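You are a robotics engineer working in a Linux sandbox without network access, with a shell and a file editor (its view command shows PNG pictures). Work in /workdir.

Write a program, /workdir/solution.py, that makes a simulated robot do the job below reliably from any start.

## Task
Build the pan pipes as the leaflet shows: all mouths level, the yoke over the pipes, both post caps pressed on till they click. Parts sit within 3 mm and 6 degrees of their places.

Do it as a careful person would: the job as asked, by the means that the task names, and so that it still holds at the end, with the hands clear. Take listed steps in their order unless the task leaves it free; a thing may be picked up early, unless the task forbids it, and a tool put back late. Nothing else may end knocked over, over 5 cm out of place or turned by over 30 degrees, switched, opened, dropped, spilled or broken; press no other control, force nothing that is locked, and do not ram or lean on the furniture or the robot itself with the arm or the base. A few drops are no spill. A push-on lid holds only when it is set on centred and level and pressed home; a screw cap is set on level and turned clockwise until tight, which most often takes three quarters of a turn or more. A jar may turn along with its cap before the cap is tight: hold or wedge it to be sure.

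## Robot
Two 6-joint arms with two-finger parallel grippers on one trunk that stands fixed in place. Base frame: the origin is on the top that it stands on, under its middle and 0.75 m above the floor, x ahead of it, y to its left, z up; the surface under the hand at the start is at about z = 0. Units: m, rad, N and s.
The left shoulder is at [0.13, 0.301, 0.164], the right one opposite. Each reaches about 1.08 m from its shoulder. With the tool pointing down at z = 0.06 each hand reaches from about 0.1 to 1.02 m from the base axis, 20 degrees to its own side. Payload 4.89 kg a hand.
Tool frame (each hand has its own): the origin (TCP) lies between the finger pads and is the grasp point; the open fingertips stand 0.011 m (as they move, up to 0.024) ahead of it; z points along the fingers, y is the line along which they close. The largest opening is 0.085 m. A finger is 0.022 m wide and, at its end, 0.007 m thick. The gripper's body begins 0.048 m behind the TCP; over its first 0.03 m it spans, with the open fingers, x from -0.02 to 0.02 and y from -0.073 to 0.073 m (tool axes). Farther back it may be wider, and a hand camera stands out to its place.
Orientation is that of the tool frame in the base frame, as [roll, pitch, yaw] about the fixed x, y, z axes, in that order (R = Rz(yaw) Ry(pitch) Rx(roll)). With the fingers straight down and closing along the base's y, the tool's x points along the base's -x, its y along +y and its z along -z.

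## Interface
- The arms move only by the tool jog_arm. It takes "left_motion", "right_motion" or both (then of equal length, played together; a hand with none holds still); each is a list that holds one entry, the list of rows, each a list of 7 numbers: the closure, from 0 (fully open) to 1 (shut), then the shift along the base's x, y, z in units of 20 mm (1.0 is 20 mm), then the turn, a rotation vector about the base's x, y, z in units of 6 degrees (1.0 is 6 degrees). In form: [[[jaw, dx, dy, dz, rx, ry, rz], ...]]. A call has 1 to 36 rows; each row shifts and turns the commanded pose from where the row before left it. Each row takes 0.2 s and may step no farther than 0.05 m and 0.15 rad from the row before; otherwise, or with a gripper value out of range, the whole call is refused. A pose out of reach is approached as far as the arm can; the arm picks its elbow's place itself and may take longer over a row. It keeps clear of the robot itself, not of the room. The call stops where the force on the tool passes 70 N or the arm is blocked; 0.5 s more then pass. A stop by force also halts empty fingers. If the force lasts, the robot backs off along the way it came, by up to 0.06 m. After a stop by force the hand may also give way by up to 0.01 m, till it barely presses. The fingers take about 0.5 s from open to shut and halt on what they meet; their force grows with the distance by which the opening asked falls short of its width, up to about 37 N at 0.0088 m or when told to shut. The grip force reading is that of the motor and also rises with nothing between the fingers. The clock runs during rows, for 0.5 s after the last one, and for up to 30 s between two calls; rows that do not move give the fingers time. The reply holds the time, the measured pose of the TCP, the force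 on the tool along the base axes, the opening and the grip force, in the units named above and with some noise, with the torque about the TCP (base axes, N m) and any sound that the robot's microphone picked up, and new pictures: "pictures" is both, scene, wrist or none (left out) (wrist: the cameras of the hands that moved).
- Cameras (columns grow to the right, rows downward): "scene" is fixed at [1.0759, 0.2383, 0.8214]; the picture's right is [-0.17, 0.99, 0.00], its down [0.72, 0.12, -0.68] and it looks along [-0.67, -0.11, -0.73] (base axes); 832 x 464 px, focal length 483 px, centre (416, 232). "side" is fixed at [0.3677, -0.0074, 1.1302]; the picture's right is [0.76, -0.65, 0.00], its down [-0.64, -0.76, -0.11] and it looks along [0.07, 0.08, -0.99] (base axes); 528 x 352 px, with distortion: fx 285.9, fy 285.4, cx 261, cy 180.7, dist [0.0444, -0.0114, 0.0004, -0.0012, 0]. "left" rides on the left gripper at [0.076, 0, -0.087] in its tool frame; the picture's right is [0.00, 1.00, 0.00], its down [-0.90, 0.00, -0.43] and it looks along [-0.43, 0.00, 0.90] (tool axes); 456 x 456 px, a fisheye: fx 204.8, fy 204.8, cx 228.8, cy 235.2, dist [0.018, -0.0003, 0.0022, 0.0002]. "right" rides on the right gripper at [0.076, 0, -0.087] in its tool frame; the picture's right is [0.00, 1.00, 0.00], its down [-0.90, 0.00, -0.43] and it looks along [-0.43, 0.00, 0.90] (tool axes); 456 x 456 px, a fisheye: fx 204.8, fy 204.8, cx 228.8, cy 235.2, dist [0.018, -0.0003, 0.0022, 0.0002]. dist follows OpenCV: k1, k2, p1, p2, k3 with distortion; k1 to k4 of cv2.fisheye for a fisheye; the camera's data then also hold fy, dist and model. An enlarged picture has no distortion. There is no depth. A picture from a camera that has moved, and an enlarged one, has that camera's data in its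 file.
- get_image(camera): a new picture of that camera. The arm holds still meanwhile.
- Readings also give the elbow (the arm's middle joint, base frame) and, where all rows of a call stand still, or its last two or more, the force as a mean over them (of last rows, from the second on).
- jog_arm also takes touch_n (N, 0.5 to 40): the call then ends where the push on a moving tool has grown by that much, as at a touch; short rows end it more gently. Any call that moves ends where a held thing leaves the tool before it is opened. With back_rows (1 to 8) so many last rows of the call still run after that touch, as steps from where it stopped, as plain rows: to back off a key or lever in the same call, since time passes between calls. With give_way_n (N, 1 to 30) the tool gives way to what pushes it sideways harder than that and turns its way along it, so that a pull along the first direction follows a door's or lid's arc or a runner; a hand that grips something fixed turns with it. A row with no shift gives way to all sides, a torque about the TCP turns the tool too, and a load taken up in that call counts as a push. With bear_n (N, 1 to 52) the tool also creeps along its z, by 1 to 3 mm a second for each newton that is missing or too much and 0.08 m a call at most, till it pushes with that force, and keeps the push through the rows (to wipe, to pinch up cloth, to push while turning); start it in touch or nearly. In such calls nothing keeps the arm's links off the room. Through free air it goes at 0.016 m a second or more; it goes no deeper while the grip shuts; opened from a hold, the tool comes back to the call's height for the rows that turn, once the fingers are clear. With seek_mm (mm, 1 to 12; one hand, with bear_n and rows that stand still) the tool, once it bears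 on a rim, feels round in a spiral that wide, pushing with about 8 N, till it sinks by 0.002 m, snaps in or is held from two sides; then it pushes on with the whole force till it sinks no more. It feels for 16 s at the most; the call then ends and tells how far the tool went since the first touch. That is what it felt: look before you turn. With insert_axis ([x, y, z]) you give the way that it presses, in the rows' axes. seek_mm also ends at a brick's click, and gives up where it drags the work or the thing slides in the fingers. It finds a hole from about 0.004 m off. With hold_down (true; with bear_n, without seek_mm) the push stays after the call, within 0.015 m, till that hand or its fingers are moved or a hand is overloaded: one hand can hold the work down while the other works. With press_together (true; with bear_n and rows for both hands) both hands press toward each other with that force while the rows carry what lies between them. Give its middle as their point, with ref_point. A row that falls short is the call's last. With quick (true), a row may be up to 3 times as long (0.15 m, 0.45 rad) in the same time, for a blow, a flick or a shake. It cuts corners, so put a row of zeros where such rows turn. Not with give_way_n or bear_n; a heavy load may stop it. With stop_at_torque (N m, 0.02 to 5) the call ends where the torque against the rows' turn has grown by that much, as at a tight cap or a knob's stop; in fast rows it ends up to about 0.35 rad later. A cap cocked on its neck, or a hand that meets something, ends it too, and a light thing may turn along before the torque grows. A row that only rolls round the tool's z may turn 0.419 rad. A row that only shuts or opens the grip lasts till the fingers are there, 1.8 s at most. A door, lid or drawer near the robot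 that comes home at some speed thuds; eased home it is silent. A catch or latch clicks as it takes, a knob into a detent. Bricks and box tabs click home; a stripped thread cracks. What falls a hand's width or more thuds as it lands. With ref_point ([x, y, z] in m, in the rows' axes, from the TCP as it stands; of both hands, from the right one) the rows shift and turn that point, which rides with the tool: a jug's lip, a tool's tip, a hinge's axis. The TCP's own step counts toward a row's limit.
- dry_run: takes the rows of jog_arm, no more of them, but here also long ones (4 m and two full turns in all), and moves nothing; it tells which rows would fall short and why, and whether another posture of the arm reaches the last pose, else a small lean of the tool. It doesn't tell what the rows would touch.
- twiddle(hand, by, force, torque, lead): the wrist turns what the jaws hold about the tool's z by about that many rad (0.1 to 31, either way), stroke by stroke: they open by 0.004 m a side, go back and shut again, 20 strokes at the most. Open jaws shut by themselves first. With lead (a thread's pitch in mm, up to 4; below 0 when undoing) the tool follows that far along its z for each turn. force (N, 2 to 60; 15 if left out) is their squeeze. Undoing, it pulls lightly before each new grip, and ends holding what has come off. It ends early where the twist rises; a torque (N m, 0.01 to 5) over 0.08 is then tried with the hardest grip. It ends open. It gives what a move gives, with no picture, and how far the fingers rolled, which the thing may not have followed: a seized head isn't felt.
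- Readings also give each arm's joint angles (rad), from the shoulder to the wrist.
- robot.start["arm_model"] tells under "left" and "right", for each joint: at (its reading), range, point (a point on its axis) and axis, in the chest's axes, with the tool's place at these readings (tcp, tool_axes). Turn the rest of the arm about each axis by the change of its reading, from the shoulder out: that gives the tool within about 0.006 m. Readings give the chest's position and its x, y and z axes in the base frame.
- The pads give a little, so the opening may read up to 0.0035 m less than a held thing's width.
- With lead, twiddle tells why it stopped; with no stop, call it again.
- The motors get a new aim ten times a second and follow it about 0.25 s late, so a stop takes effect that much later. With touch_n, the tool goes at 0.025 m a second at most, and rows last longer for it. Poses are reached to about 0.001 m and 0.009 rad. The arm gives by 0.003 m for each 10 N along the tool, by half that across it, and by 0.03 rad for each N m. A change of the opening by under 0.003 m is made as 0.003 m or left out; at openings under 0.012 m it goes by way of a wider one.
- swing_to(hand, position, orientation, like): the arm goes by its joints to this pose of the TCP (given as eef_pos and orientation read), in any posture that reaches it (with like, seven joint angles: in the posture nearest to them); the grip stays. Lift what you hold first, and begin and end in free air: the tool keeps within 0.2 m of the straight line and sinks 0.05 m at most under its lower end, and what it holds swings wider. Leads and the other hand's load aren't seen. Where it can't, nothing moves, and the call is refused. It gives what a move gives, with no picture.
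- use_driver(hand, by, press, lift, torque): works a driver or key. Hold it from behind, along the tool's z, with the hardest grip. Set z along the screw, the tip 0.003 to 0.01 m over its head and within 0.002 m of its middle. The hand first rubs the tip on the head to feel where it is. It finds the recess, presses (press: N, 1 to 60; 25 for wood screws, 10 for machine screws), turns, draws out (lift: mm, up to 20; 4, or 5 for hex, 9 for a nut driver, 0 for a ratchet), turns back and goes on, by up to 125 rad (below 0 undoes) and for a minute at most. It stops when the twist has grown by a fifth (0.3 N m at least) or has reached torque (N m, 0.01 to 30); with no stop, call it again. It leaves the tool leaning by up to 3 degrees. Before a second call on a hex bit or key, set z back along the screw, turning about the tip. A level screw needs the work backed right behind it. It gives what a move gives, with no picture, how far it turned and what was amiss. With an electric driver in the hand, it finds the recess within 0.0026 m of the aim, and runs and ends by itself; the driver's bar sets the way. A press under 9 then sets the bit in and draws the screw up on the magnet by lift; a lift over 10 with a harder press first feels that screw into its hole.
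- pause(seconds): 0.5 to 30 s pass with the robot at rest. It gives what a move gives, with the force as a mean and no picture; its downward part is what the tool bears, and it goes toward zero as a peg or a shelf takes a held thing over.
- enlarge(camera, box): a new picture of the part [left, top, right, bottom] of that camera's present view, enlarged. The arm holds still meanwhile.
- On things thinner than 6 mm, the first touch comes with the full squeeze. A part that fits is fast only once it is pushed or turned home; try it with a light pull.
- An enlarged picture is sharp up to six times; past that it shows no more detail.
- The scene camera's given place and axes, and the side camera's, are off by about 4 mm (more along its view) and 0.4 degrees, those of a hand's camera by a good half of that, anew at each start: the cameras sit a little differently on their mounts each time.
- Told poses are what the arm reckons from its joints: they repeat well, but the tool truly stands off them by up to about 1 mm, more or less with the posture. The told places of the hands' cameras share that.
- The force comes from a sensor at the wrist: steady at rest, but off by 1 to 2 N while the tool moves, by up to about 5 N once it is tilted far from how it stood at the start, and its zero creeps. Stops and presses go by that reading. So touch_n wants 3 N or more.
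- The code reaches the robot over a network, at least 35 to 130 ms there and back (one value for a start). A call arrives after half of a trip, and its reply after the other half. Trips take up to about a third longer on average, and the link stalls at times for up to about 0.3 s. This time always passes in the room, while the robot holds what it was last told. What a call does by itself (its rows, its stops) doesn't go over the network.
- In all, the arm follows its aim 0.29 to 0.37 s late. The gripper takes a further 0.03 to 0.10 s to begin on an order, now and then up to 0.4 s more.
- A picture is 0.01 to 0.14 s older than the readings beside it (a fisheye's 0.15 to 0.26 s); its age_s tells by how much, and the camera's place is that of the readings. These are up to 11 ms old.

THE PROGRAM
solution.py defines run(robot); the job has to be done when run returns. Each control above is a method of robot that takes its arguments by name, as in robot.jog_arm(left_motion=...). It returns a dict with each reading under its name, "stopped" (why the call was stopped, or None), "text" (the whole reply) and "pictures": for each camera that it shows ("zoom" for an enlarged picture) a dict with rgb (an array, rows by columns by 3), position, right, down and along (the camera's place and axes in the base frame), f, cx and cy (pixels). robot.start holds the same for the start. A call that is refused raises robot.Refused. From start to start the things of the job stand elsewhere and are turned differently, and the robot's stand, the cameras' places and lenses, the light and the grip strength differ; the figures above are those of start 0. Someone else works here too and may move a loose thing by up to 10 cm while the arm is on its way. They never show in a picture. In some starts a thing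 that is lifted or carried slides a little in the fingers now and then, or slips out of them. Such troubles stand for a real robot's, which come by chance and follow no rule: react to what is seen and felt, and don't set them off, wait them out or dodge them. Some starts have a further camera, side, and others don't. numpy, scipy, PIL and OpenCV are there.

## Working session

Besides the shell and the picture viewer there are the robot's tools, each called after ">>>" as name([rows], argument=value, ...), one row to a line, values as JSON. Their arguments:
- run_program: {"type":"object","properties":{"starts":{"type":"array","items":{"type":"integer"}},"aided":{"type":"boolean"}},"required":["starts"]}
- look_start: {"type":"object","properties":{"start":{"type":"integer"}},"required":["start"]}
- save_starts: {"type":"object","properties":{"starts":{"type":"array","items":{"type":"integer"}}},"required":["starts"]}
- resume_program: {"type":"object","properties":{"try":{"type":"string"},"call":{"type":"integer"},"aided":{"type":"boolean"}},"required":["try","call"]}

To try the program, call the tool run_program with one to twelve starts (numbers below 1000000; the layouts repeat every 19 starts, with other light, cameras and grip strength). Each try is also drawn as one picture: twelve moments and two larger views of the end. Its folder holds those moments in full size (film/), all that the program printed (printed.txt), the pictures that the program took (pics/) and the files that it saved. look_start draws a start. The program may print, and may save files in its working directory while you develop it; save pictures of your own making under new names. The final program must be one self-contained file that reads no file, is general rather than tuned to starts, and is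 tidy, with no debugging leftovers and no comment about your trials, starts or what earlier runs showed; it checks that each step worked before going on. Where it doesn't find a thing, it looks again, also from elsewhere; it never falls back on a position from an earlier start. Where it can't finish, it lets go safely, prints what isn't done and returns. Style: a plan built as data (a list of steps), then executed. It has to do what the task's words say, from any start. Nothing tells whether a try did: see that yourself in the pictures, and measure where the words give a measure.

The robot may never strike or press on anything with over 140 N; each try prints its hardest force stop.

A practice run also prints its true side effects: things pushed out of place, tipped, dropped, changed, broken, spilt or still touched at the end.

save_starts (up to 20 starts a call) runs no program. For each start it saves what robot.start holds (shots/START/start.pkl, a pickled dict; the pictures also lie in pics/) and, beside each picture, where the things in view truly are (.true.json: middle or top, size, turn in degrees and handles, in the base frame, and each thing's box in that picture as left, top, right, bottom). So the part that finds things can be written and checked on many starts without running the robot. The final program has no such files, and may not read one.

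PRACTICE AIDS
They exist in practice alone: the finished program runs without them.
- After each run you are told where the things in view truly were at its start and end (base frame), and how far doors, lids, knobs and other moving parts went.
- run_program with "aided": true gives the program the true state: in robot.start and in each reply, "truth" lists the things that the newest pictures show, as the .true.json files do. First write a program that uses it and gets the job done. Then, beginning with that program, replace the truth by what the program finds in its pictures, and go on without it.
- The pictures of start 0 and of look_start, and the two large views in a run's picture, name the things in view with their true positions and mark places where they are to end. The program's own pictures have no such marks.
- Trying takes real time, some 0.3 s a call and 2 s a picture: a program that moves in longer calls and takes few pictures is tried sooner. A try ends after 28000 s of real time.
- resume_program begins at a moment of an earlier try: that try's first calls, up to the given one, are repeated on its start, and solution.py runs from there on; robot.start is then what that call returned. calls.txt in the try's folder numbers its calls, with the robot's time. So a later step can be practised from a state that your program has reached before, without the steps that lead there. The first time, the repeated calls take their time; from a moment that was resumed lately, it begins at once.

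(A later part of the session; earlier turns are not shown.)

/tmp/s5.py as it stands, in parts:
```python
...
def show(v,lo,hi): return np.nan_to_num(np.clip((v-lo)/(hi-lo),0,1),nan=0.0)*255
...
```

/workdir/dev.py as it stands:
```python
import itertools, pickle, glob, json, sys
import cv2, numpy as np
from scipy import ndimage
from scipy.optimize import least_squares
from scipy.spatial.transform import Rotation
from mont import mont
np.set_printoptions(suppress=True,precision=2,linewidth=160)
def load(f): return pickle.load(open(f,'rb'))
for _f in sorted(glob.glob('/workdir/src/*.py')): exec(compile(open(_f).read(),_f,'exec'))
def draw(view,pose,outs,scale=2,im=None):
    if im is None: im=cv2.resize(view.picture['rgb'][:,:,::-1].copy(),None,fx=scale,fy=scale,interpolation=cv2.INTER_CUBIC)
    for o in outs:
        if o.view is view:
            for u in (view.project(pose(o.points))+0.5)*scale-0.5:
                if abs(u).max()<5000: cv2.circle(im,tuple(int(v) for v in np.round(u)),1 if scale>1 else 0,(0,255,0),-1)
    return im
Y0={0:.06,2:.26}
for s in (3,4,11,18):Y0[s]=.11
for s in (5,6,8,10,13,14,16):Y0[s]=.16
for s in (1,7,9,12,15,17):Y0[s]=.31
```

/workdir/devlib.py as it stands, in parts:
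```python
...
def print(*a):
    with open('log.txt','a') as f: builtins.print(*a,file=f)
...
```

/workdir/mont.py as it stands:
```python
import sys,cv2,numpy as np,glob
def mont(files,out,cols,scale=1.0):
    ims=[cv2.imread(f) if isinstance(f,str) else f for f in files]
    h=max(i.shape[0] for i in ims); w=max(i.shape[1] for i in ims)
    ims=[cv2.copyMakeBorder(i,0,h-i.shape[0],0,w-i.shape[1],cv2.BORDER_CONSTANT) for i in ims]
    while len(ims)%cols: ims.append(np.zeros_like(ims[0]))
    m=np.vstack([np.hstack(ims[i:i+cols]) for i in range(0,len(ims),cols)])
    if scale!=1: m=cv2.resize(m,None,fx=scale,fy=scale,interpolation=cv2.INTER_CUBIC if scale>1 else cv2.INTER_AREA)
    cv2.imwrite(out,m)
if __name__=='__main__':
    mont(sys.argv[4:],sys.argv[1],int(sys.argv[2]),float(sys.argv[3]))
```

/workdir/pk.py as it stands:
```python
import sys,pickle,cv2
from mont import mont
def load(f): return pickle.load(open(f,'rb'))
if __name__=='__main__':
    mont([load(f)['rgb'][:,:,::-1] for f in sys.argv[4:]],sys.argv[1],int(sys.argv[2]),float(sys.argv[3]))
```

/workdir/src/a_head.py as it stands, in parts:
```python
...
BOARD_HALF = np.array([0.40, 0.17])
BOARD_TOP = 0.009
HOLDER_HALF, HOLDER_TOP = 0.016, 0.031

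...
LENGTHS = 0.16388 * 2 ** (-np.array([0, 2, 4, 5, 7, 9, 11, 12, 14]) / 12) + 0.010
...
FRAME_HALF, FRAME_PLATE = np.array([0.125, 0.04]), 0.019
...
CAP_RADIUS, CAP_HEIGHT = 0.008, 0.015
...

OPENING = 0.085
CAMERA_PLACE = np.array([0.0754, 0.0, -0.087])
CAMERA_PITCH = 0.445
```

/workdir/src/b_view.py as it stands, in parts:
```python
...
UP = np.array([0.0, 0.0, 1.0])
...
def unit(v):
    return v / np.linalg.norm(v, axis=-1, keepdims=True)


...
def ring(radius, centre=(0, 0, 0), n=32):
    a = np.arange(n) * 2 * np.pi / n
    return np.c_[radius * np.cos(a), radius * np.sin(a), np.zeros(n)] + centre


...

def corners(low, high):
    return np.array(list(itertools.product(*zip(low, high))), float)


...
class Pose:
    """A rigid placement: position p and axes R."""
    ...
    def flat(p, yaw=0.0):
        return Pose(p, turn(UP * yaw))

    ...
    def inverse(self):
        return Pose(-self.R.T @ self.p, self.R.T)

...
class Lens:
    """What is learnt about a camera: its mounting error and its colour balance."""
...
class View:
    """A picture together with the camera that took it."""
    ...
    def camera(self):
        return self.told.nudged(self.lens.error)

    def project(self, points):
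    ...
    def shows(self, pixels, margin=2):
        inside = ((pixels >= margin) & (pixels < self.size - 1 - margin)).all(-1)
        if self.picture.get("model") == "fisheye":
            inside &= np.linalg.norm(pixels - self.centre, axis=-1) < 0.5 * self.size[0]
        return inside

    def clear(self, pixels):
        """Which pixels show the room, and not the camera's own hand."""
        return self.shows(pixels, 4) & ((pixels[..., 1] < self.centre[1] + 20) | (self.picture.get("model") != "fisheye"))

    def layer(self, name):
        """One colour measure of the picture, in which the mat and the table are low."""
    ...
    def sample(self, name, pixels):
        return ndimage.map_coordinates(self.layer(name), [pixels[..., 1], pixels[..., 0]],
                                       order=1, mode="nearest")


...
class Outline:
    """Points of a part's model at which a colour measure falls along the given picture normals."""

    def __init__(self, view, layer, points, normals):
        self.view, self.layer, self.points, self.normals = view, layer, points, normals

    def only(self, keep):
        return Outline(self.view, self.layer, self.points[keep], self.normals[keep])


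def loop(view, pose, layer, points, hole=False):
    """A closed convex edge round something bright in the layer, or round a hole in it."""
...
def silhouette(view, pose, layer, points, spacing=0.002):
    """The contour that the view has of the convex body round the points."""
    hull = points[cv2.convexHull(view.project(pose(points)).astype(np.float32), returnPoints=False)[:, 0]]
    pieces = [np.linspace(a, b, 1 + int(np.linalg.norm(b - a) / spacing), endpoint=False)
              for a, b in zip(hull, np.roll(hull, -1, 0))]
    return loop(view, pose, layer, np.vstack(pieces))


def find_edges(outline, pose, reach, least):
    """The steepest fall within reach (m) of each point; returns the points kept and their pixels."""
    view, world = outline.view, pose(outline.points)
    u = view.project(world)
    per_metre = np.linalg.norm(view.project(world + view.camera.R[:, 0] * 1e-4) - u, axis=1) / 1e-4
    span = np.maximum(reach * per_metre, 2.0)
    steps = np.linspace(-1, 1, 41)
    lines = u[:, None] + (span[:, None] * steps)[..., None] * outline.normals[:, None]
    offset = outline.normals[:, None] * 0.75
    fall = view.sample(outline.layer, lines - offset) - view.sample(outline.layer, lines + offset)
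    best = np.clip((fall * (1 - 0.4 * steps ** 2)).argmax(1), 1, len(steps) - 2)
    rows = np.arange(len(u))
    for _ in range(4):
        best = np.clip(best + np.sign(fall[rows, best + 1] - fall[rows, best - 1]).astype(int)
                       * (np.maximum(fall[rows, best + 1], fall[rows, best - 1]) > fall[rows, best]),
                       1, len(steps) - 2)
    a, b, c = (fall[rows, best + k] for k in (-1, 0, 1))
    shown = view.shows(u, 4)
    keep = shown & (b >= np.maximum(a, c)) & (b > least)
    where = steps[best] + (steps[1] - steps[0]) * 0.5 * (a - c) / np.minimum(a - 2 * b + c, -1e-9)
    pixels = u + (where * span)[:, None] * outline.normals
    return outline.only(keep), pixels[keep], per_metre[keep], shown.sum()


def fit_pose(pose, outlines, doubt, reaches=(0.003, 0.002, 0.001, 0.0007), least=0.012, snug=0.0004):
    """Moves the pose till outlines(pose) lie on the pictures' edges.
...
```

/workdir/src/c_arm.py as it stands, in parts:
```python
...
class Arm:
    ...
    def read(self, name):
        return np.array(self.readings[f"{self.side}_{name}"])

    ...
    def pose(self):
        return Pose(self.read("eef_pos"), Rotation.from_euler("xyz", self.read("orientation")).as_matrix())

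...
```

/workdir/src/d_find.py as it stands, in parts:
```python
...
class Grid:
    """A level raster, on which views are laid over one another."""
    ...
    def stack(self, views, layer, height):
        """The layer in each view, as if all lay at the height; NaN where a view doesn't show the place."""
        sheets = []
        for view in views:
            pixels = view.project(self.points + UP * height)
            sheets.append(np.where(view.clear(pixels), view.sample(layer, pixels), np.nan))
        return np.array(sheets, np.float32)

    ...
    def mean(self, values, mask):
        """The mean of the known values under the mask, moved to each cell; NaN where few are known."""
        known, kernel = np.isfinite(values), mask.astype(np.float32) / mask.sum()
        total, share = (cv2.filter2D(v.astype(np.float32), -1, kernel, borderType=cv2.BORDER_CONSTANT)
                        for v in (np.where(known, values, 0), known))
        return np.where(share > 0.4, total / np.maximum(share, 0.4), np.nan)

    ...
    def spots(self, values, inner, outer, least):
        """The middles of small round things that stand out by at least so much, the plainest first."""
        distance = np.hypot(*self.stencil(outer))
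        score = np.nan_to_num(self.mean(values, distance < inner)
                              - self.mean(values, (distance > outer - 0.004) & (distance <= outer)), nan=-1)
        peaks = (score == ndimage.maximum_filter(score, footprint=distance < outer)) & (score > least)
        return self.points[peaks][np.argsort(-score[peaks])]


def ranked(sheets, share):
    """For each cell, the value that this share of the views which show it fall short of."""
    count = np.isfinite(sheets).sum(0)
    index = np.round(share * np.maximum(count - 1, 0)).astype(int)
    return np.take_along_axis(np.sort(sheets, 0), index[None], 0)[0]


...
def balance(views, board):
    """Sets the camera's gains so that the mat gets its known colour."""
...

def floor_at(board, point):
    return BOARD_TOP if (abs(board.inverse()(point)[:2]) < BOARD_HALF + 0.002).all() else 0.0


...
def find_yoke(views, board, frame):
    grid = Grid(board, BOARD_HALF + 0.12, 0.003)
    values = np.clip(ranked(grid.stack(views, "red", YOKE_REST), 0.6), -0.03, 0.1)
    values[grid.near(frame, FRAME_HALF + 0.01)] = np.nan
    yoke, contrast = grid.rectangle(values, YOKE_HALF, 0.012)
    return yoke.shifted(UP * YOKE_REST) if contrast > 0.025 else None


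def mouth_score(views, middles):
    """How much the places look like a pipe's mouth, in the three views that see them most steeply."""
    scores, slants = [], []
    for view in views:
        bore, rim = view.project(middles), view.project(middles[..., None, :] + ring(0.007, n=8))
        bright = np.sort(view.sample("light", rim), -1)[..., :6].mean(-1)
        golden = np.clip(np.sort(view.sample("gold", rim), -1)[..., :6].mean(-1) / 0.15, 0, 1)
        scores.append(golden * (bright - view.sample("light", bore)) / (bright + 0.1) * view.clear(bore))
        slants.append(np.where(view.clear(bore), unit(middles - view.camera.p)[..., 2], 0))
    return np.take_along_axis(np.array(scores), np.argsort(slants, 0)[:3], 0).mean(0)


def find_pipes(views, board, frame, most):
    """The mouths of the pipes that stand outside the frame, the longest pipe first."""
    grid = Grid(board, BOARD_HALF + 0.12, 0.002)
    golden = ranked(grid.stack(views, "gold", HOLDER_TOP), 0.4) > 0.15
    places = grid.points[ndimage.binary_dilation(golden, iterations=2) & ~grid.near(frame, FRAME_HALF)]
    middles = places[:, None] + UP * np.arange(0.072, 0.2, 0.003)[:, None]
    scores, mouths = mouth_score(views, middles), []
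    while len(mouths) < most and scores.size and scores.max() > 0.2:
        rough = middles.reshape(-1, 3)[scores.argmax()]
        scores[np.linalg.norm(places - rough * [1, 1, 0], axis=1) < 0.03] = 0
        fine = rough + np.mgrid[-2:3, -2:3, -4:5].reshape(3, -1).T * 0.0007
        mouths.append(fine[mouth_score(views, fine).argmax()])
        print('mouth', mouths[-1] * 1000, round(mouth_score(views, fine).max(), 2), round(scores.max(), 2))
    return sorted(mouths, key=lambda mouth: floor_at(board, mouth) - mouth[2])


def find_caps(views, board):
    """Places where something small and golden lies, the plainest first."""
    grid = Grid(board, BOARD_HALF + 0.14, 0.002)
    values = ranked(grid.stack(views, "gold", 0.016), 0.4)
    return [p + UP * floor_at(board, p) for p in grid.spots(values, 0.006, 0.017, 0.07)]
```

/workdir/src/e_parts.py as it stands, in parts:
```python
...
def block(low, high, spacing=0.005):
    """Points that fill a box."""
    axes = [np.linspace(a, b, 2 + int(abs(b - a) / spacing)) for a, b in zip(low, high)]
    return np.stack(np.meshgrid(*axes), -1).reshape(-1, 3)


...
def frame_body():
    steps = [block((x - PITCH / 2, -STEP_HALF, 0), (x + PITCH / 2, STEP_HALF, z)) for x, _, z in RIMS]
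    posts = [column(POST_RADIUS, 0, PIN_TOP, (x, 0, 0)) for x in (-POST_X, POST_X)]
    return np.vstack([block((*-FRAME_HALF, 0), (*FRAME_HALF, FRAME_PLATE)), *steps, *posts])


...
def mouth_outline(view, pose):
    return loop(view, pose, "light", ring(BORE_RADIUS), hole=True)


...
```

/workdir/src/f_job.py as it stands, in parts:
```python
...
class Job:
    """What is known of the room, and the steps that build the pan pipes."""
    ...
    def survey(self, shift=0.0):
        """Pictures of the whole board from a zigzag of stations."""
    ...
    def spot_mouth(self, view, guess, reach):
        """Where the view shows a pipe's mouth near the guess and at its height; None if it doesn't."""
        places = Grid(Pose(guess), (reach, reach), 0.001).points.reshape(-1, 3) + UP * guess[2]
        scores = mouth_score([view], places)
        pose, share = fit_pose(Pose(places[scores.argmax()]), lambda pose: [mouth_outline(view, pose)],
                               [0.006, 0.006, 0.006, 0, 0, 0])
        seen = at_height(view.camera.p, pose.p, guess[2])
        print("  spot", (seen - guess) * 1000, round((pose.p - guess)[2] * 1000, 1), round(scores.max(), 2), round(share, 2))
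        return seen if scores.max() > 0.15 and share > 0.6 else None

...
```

View /workdir/v/t.png

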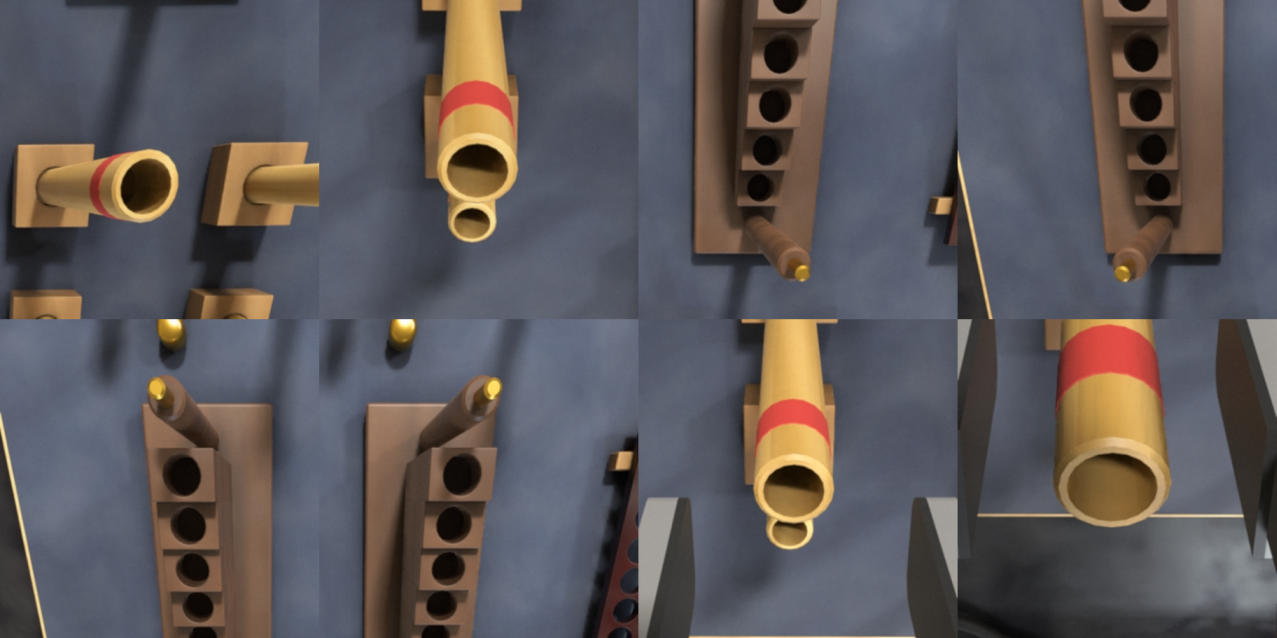

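```bash
cd /workdir && cat runs/012_start12/pics/051_zoom.json | tr -d ' \n'; echo; cat >> dev.py <<'E'
def pic(f):
    d=json.load(open(f.replace('.png','.json'))); d['rgb']=cv2.imread(f)[:,:,::-1].copy(); return d
E
python3 - <<'E'
s=open('/workdir/src/d_find.py').read()
s=s.replace('''        bore, rim = view.project(middles), view.project(middles[..., None, :] + ring(0.007, n=8))
        bright = np.sort(view.sample("light", rim), -1)[..., :6].mean(-1)
        golden = np.clip(np.sort(view.sample("gold", rim), -1)[..., :6].mean(-1) / 0.15, 0, 1)
        scores.append(golden * (bright - view.sample("light", bore)) / (bright + 0.1) * view.clear(bore))
        slants.append(np.where(view.clear(bore), unit(middles - view.camera.p)[..., 2], 0))
''','''        bore, rim = (view.project(middles[..., None, :] + ring(r, n=8)) for r in (0.0042, 0.007))
        bright, clear = view.sample("light", rim), view.clear(rim).all(-1)
        fall = np.sort((bright - view.sample("light", bore)) / (bright + 0.1), -1)[..., :6].mean(-1)
        golden = np.clip(np.sort(view.sample("gold", rim), -1)[..., :4].mean(-1) / 0.12, 0, 1)
        scores.append(golden * fall * clear)
        slants.append(np.where(clear, unit(middles - view.camera.p)[..., 2], 0))
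''')
s=s.replace("scores.max() > 0.2:","scores.max() > 0.03:")
open('/workdir/src/d_find.py','w').write(s)
s=open('/workdir/src/b_view.py').read()
s=s.replace('''        """Which pixels show the room, and not the camera's own hand."""
        return self.shows(pixels, 4) & ((pixels[..., 1] < self.centre[1] + 20) | (self.picture.get("model") != "fisheye"))
''','''        """Which pixels show the room, and not the camera's own open hand."""
        aside, down = np.moveaxis((pixels - self.centre) / self.focal, -1, 0)
        hand = (down > 0.29) | ((down > 0.09) & (abs(abs(aside) - 0.41) < 0.14))
        return self.shows(pixels, 4) & ~(hand & (self.picture.get("model") == "fisheye"))
''')
open('/workdir/src/b_view.py','w').write(s)
E
cat > /tmp/s6.py <<'E'
exec(open('/workdir/dev.py').read())
L=Lens(); L.error=np.array([-3.4,-1.7,-8.6,2.7,-3,1.9])/1000
views=[View(p,L) for p in load('runs/012_start12/survey.pkl')]
b=Pose.flat((.325,.31,0),-np.pi/2); balance(views,b); f=Pose.flat((.36,.31,0),-np.pi/2)
M=find_pipes(views,b,f,11)
for m in M:
    near=sorted([v for v in views if v.clear(v.project(m))],key=lambda v:unit(m-v.camera.p)[2])[:3]
    p,sh=fit_pose(Pose(m),lambda p:[mouth_outline(v,p) for v in near],[.003,.003,.005,0,0,0],(0.002,0.0015,0.001),snug=.0008)
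    print(m*1000,p.p*1000,round(sh,2))
v=View(pic('runs/012_start12/pics/051_zoom.png'),L)
j=Job.__new__(Job); j.spot_mouth(v,np.array([.4047,.5198,.1829]),.01)
L=Lens(); views=[View(p,L) for p in load('runs/010_start0/survey.pkl')[1:]]
b=Pose.flat((.325,.06,0),-np.pi/2); balance(views,b); f=Pose.flat((.36,.06,0),-np.pi/2)
find_pipes(views,b,f,11)
E
python3 /tmp/s6.py
```

```text
{"position":[0.4043,0.4442,0.2572],"right":[-1.0,-0.003,0.0],"down":[-0.0027,0.9041,0.4273],"along":[-0.0014,0.4273,-0.9041],"f":1180.2,"cx":185.3,"cy":-178.7,"age_s":0.227}
mouth [404.3 519.3 182.1] 0.27 0.19
mouth [305.  589.3 147.7] 0.23 0.18
mouth [305.  519.3 127.4] 0.2 0.17
mouth [304.3 100.  163.4] 0.2 0.17
mouth [309.  560.7  76.4] 0.18 0.16
mouth [404.3 100.   99. ] 0.18 0.14
mouth [304.3 -40.  114.7] 0.14 0.13
mouth [404.3 588.6  91.4] 0.15 0.12
mouth [305.7 658.   90. ] 0.13 0.11
mouth [411.7   0.6  75.2] 0.11 0.1
mouth [307.7 489.3  79.6] 0.1 0.09
[404.3 519.3 182.1] [403.92 519.48 180.76] 0.36
[304.3 100.  163.4] [304.99  99.87 162.33] 0.34
[305.  589.3 147.7] [306.01 590.3  148.46] 0.38
[305.  519.3 127.4] [305.54 519.89 125.78] 0.3
[304.3 -40.  114.7] [303.71 -37.91 116.48] 0.28
[404.3 100.   99. ] [403.67 100.1   98.37] 0.25
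[404.3 588.6  91.4] [402.52 587.89  92.44] 0.24
[305.7 658.   90. ] [307.57 658.28  91.81] 0.34
[307.7 489.3  79.6] [306.55 488.44  78.84] 0.26
[309.  560.7  76.4] [309.4  561.43  76.66] 0.41
[411.7   0.6  75.2] [412.38  -3.52  68.01] 0.33
  spot [-0.09 -0.24  0.  ] -0.2 0.24 1.0
mouth [ 306.3 -148.7  158.3] 0.31 0.19
mouth [ 405.7 -149.3   92.3] 0.22 0.17
mouth [ 305.  -289.3  108.7] 0.19 0.17
mouth [ 408.3 -238.    90. ] 0.18 0.17
mouth [405.7 270.7 177. ] 0.2 0.16
mouth [292.3 276.7  81.9] 0.16 0.13
mouth [ 308.3 -118.7  118.4] 0.14 0.13
mouth [305.  412.  111.7] 0.13 0.12
mouth [290.3 360.7 100.6] 0.12 0.12
mouth [305.6 326.   98.3] 0.13 0.12
mouth [405.7 340.7  84.9] 0.15 0.09
```

```bash
cd /workdir && python3 - <<'E'
s=open('/workdir/src/d_find.py').read()
old=s[s.index("def mouth_score"):s.index("def find_caps")]
new='''def mouth_score(views, middles, core=0.001):
    """How much the places look like a pipe's mouth, in the three views that see them most steeply."""
    scores, slants = [], []
    for view in views:
        bore, rim = (view.project(middles[..., None, :] + ring(r, n=n)) for r, n in ((core, 4), (0.007, 8)))
        bright, clear = np.sort(view.sample("light", rim), -1)[..., :6].mean(-1), view.clear(rim).all(-1)
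        golden = np.clip(np.sort(view.sample("gold", rim), -1)[..., :6].mean(-1) / 0.15, 0, 1)
        scores.append(clear * golden * (bright - view.sample("light", bore).mean(-1)) / (bright + 0.1))
        slants.append(np.where(clear, unit(middles - view.camera.p)[..., 2], 0))
    return np.take_along_axis(np.array(scores), np.argsort(slants, 0)[:3], 0).mean(0)


def find_pipes(views, board, frame, most):
    """The mouths of the pipes that stand outside the frame, the longest pipe first."""
    grid = Grid(board, BOARD_HALF + 0.12, 0.002)
    golden = np.min([ranked(grid.stack(views, "gold", z), 0.2) for z in (0.025, 0.04, 0.055)], 0) > 0.1
    places = grid.points[ndimage.binary_dilation(golden, iterations=2) & ~grid.near(frame, FRAME_HALF)]
    middles = places[:, None] + UP * np.arange(0.072, 0.2, 0.003)[:, None]
    scores, mouths = mouth_score(views, middles), []
    while len(mouths) < most and scores.size and scores.max() > 0.1:
        rough = middles.reshape(-1, 3)[scores.argmax()]
        scores[np.linalg.norm(places - rough * [1, 1, 0], axis=1) < 0.03] = 0
        fine = rough + np.mgrid[-2:3, -2:3, -4:5].reshape(3, -1).T * 0.0007
        mouths.append(fine[mouth_score(views, fine, 0.0025).argmax()])
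        print('mouth', mouths[-1] * 1000, round(mouth_score(views, fine).max(), 2), round(scores.max(), 2))
    return sorted(mouths, key=lambda mouth: floor_at(board, mouth) - mouth[2])


'''
s=s.replace(old,new)
open('/workdir/src/d_find.py','w').write(s)
s=open('/workdir/src/f_job.py').read()
s=s.replace("scores = mouth_score([view], places)","scores = mouth_score([view], places, 0.0045)")
open('/workdir/src/f_job.py','w').write(s)
E
cat > /tmp/s6.py <<'E'
exec(open('/workdir/dev.py').read())
import builtins
out=[]
def print(*a):
    if a[0]=='mouth': out.append(a[2])
    else: builtins.print(*a)
for f,s in [('012_start12',12),('010_start0',0),('010_start4',4),('010_start12',12),('010_start13',13)]:
    L=Lens(); 
    if f[:3]=='012': L.error=np.array([-3.4,-1.7,-8.6,2.7,-3,1.9])/1000
    views=[View(p,L) for p in load(f'runs/{f}/survey.pkl')[-5:]]
    b=Pose.flat((.325,Y0[s],0),-np.pi/2); balance(views,b); fr=Pose.flat((.36,Y0[s],0),-np.pi/2)
    out.clear(); find_pipes(views,b,fr,11); print(f,np.array(out))
    M=np.array(find_pipes(views,b,fr,9)); print((M[:,2]-LENGTHS-.009)*1000)
    if f[:3]=='012':
        v=View(pic('runs/012_start12/pics/051_zoom.png'),L)
        j=Job.__new__(Job); j.spot_mouth(v,np.array([.4047,.5198,.1829]),.01)
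E
python3 /tmp/s6.py
```

```text
012_start12 [0.49 0.46 0.4  0.39 0.39 0.35 0.35 0.31 0.28 0.24 0.15]Traceback (most recent call last):
  File "/tmp/s6.py", line 13, in <module>
    M=np.array(find_pipes(views,b,fr,9)); print((M[:,2]-LENGTHS-.009)*1000)
                                          ~~~~~^^^^^^^^^^^^^^^^^^^^^^^^^^^^
  File "/tmp/s6.py", line 5, in print
    if a[0]=='mouth': out.append(a[2])
       ^^^^^^^^^^^^^
ValueError: The truth value of an array with more than one element is ambiguous. Use a.any() or a.all()
```

```bash
cd /workdir && sed -i "s/if a\[0\]=='mouth'/if str(a[0])=='mouth'/" /tmp/s6.py && python3 /tmp/s6.py
```

```text
012_start12 [0.49 0.46 0.4  0.39 0.39 0.35 0.35 0.31 0.28 0.24 0.15]
[-0.58 -1.6  -0.67 -1.47 -0.98 -1.74 -1.51 -1.24 -1.3 ]
  spot [-0.09 -0.24  0.  ] -0.2 0.41 1.0
010_start0 [0.49 0.44 0.36 0.37 0.34 0.34 0.35 0.29 0.29 0.16 0.11]
[-5.88 -7.4  -5.97 -7.47 -6.98 -7.74 -6.11 -7.94 -7.1 ]
010_start4 [0.54 0.51 0.48 0.43 0.42 0.36 0.36 0.36 0.34 0.16 0.13]
[-1.48 -2.3  -1.37 -2.17 -3.08 -1.74 -3.11 -1.94 -2.  ]
010_start12 [0.44 0.47 0.37 0.37 0.38 0.37 0.38 0.31 0.32 0.13 0.13]
[-7.28 -9.   -8.07 -9.07 -8.38 -9.14 -8.41 -7.94 -8.9 ]
010_start13 [0.5  0.47 0.44 0.41 0.39 0.37 0.35 0.35 0.37 0.15 0.13]
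[ 1.52 -0.    0.23  0.63 -0.08 -0.14 -0.11  0.36 -0.4 ]
```

```bash
cd /workdir && python3 - <<'E'
s=open('/workdir/src/d_find.py').read()
old=s[s.index("def find_pipes"):s.index("def find_caps")]
new='''def find_pipes(views, board, frame, lengths):
    """The mouths of the pipes of these lengths that stand outside the frame, or None if some don't show."""
    grid = Grid(board, BOARD_HALF + 0.12, 0.002)
    golden = np.min([ranked(grid.stack(views, "gold", z), 0.2) for z in (0.025, 0.04, 0.055)], 0) > 0.1
    places = grid.points[ndimage.binary_dilation(golden, iterations=2) & ~grid.near(frame, FRAME_HALF)]
    middles = places[:, None] + UP * np.arange(0.072, 0.2, 0.003)[:, None]
    scores, found = mouth_score(views, middles), []
    while len(found) < len(lengths) + 2 and scores.size and scores.max() > 0.17:
        rough, score = middles.reshape(-1, 3)[scores.argmax()], scores.max()
        scores[np.linalg.norm(places - rough * [1, 1, 0], axis=1) < 0.022] = 0
        fine = rough + np.mgrid[-2:3, -2:3, -4:5].reshape(3, -1).T * 0.0007
        mouth = fine[mouth_score(views, fine, 0.0025).argmax()]
        found.append((mouth[2] - floor_at(board, mouth), score, mouth))
    print("mouths", np.array([(*m * 1000, s * 100) for _, s, m in found]).T)
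    matches = []
    for choice in itertools.combinations(sorted(found, key=lambda f: -f[0]), len(lengths)):
        heights, scores, mouths = zip(*choice)
        excess = np.array(heights) - lengths
        misfit = abs(excess - (-0.001 if views[0].lens.calibrated else np.median(excess)))
        if misfit.max() < 0.004:
            matches.append((sum(scores) - 50 * misfit.sum(), mouths))
    return max(matches, key=lambda match: match[0])[1] if matches else None


'''
s=s.replace(old,new)
old=s[s.index("def find_caps"):]
new='''def find_caps(views, board, known):
    """The tops of small golden things that stand clear of the known points, the plainest first."""
    grid, found = Grid(board, BOARD_HALF + 0.14, 0.002), []
    for floor in (0.0, BOARD_TOP):
        values = np.minimum(ranked(grid.stack(views, "gold", floor + 0.008), 0.4), 0.25)
        found += [(score, place + UP * (floor + CAP_HEIGHT)) for score, place in grid.spots(values, 0.006, 0.017, 0.06)
                  if floor_at(board, place) == floor and np.linalg.norm((known - place)[:, :2], axis=1).min() > 0.008]
    print("caps", [(round(s, 2), p * 1000) for s, p in sorted(found, key=lambda f: -f[0])][:6])
    return [top for _, top in sorted(found, key=lambda f: -f[0])]


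'''
s=s.replace(old,new)
s=s.replace('''        """The middles of small round things that stand out by at least so much, the plainest first."""''','''        """How much small round things stand out, and where, of those that do by at least so much."""''')
s=s.replace("        return self.points[peaks][np.argsort(-score[peaks])]","        return zip(score[peaks], self.points[peaks])")
s=s.replace('''def floor_at(board, point):
    return BOARD_TOP if (abs(board.inverse()(point)[:2]) < BOARD_HALF + 0.002).all() else 0.0
''','''def fit_board(views, board):
    """The board's exact place, from where the mat meets its wooden border."""
    mat = corners((*-BOARD_HALF + BORDER, BOARD_TOP), (*BOARD_HALF - BORDER, BOARD_TOP))

    def outlines(pose):
        edges = [loop(view, pose, "warm", rectangle(BOARD_HALF - BORDER, BOARD_TOP, 0.02), hole=True) for view in views]
        return [edge.only(edge.view.clear(edge.view.project(pose(edge.points)))) for edge in edges]

    return fit_pose(board, outlines, [0.02, 0.02, 0, 0, 0, 0.05], (0.02, 0.012, 0.006, 0.004))[0]


def floor_at(board, point):
    return BOARD_TOP if (abs(board.inverse()(point)[:2]) < BOARD_HALF + 0.003).all() else 0.0
'''.replace('''    mat = corners((*-BOARD_HALF + BORDER, BOARD_TOP), (*BOARD_HALF - BORDER, BOARD_TOP))

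''',''))
open('/workdir/src/d_find.py','w').write(s)
s=open('/workdir/src/a_head.py').read()
s=s.replace("BOARD_TOP = 0.009\n","BOARD_TOP, BORDER = 0.009, 0.003\n")
s=s.replace("OPENING = 0.085\n","OPENING, FINGERTIP = 0.085, 0.024\n")
open('/workdir/src/a_head.py','w').write(s)
s=open('/workdir/src/b_view.py').read()
s=s.replace('''def corners(low, high):
    return np.array(list(itertools.product(*zip(low, high))), float)
''','''def polygon(corners, spacing):
    """Points all round a closed line through the corners."""
    return np.vstack([np.linspace(a, b, 1 + int(np.linalg.norm(b - a) / spacing), endpoint=False)
                      for a, b in zip(corners, np.roll(corners, -1, 0))])


def rectangle(half, height, spacing):
    return polygon(np.array([(*half * s, height) for s in ((1, 1), (-1, 1), (-1, -1), (1, -1))]), spacing)
''')
s=s.replace('''    pieces = [np.linspace(a, b, 1 + int(np.linalg.norm(b - a) / spacing), endpoint=False)
              for a, b in zip(hull, np.roll(hull, -1, 0))]
    return loop(view, pose, layer, np.vstack(pieces))''','''    return loop(view, pose, layer, polygon(hull, spacing))''')
s=s.replace('''    fall = view.sample(outline.layer, lines - offset) - view.sample(outline.layer, lines + offset)
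''','''    falls = [view.sample(name, lines - offset) - view.sample(name, lines + offset) for name in outline.layer.split()]
    fall = falls[0] if len(falls) == 1 else np.linalg.norm(falls, axis=0)
''')
s=s.replace('''    """Points of a part's model at which a colour measure falls along the given picture normals."""''','''    """Points of a part's model at which a colour measure falls along the given picture normals.

    Where the layer names several measures, they may change either way.
    """''')
open('/workdir/src/b_view.py','w').write(s)
E
cat > /tmp/s7.py <<'E'
exec(open('/workdir/dev.py').read())
L=Lens(); L.error=np.array([-3.4,-1.7,-8.6,2.7,-3,1.9])/1000; L.calibrated=True
views=[View(p,L) for p in load('runs/012_start12/survey.pkl')]
b=Pose.flat((.335,.32,0),-np.pi/2+.03); balance(views,b); f=Pose.flat((.36,.31,0),-np.pi/2)
b=fit_board(views,b); print(b.p*1000,np.degrees(b.yaw))
M=find_pipes(views,b,f,LENGTHS); print(np.array(M).T*1000)
y=find_yoke(views,b,f); print(y.p*1000)
known=np.vstack([f(frame_body())]+[block(m*[1,1,0]-.016,m*[1,1,0]+.016) for m in M]+[y(block((-.118,-.026,0),(.118,.026,0)))])
find_caps(views,b,known)
E
python3 /tmp/s7.py; python3 pk.py v/t.png 2 1.0 runs/003_start18/y0.pkl runs/003_start18/y1.pkl
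```

```text
[320.91 305.67   0.  ] -89.93153279646876
mouths [[404.05 304.57 304.65 304.48 404.45 404.57 304.45 304.62 403.94 308.  ]
 [519.77 588.96 519.66 658.96  99.78 589.07  99.66 -40.34  29.77 560.36]
 [182.3  148.4  126.7  105.    99.    90.7  162.7  114.7  140.3   77.3 ]
 [ 44.65  43.45  38.48  37.36  36.04  32.86  32.25  26.95  24.18  22.12]]
[[404.05 304.45 304.57 403.94 304.65 304.62 304.48 404.45 404.57]
 [519.77  99.66 588.96  29.77 519.66 -40.34 658.96  99.78 589.07]
 [182.3  162.7  148.4  140.3  126.7  114.7  105.    99.    90.7 ]]
[216.9  309.55  29.  ]
caps [(np.float32(0.22), array([379.09, 149.74,  24.  ])), (np.float32(0.21), array([146.9 , 315.47,  15.  ])), (np.float32(0.17), array([416.53, 623.79,  24.  ])), (np.float32(0.14), array([148.9 , 313.47,  24.  ])), (np.float32(0.12), array([421.29, -18.21,  24.  ])), (np.float32(0.12), array([306.61, 557.66,  24.  ]))]
```

View /workdir/v/t.png

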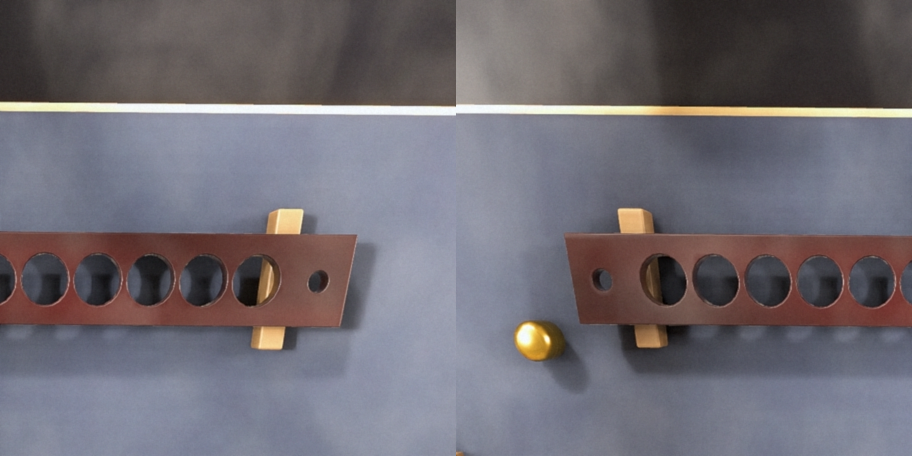

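```bash
cd /workdir && cat > /tmp/s8.py <<'E'
exec(open('/workdir/dev.py').read())
L=Lens(); L.error=np.array([-3.4,-1.7,-8.6,2.7,-3,1.9])/1000; L.calibrated=True
views=[View(p,L) for p in load('runs/012_start12/survey.pkl')]
b=Pose.flat((.325,.31,0),-np.pi/2); balance(views,b)
d=np.arange(-10,11)*.001
for ax,h in ((0,.4),(1,.17)):
  for s in (-1,1):
    P=np.zeros((21,30,3)); P[...,2]=.009; P[...,ax]=s*(h+d[:,None]); P[...,1-ax]=np.linspace(-.1,.1,30)
    v=min(views,key=lambda v:np.linalg.norm(v.camera.p-b(P[10,15])))
    print(ax,s,(np.median(v.sample('warm',v.project(b(P))),1)*100).round().astype(int))
E
python3 /tmp/s8.py
```

```text
0 -1 [-6 -3  0  3  7 10 13 15 16 17 17 17 15 12  8  5  4  3  2  2  2]
0 1 [-7 -7 -5 -3  0  3  5  7  8  9 10 11 11 10  8  7  5  4  4  4  3]
1 -1 [-8 -7 -6 -3  0  3  6  8  9 11 12 12 12 11  9  7  5  4  3  3  2]
1 1 [-3  0  2  5  7  9 11 12 14 14 15 15 14 12 10  8  6  5  3  3  2]
```

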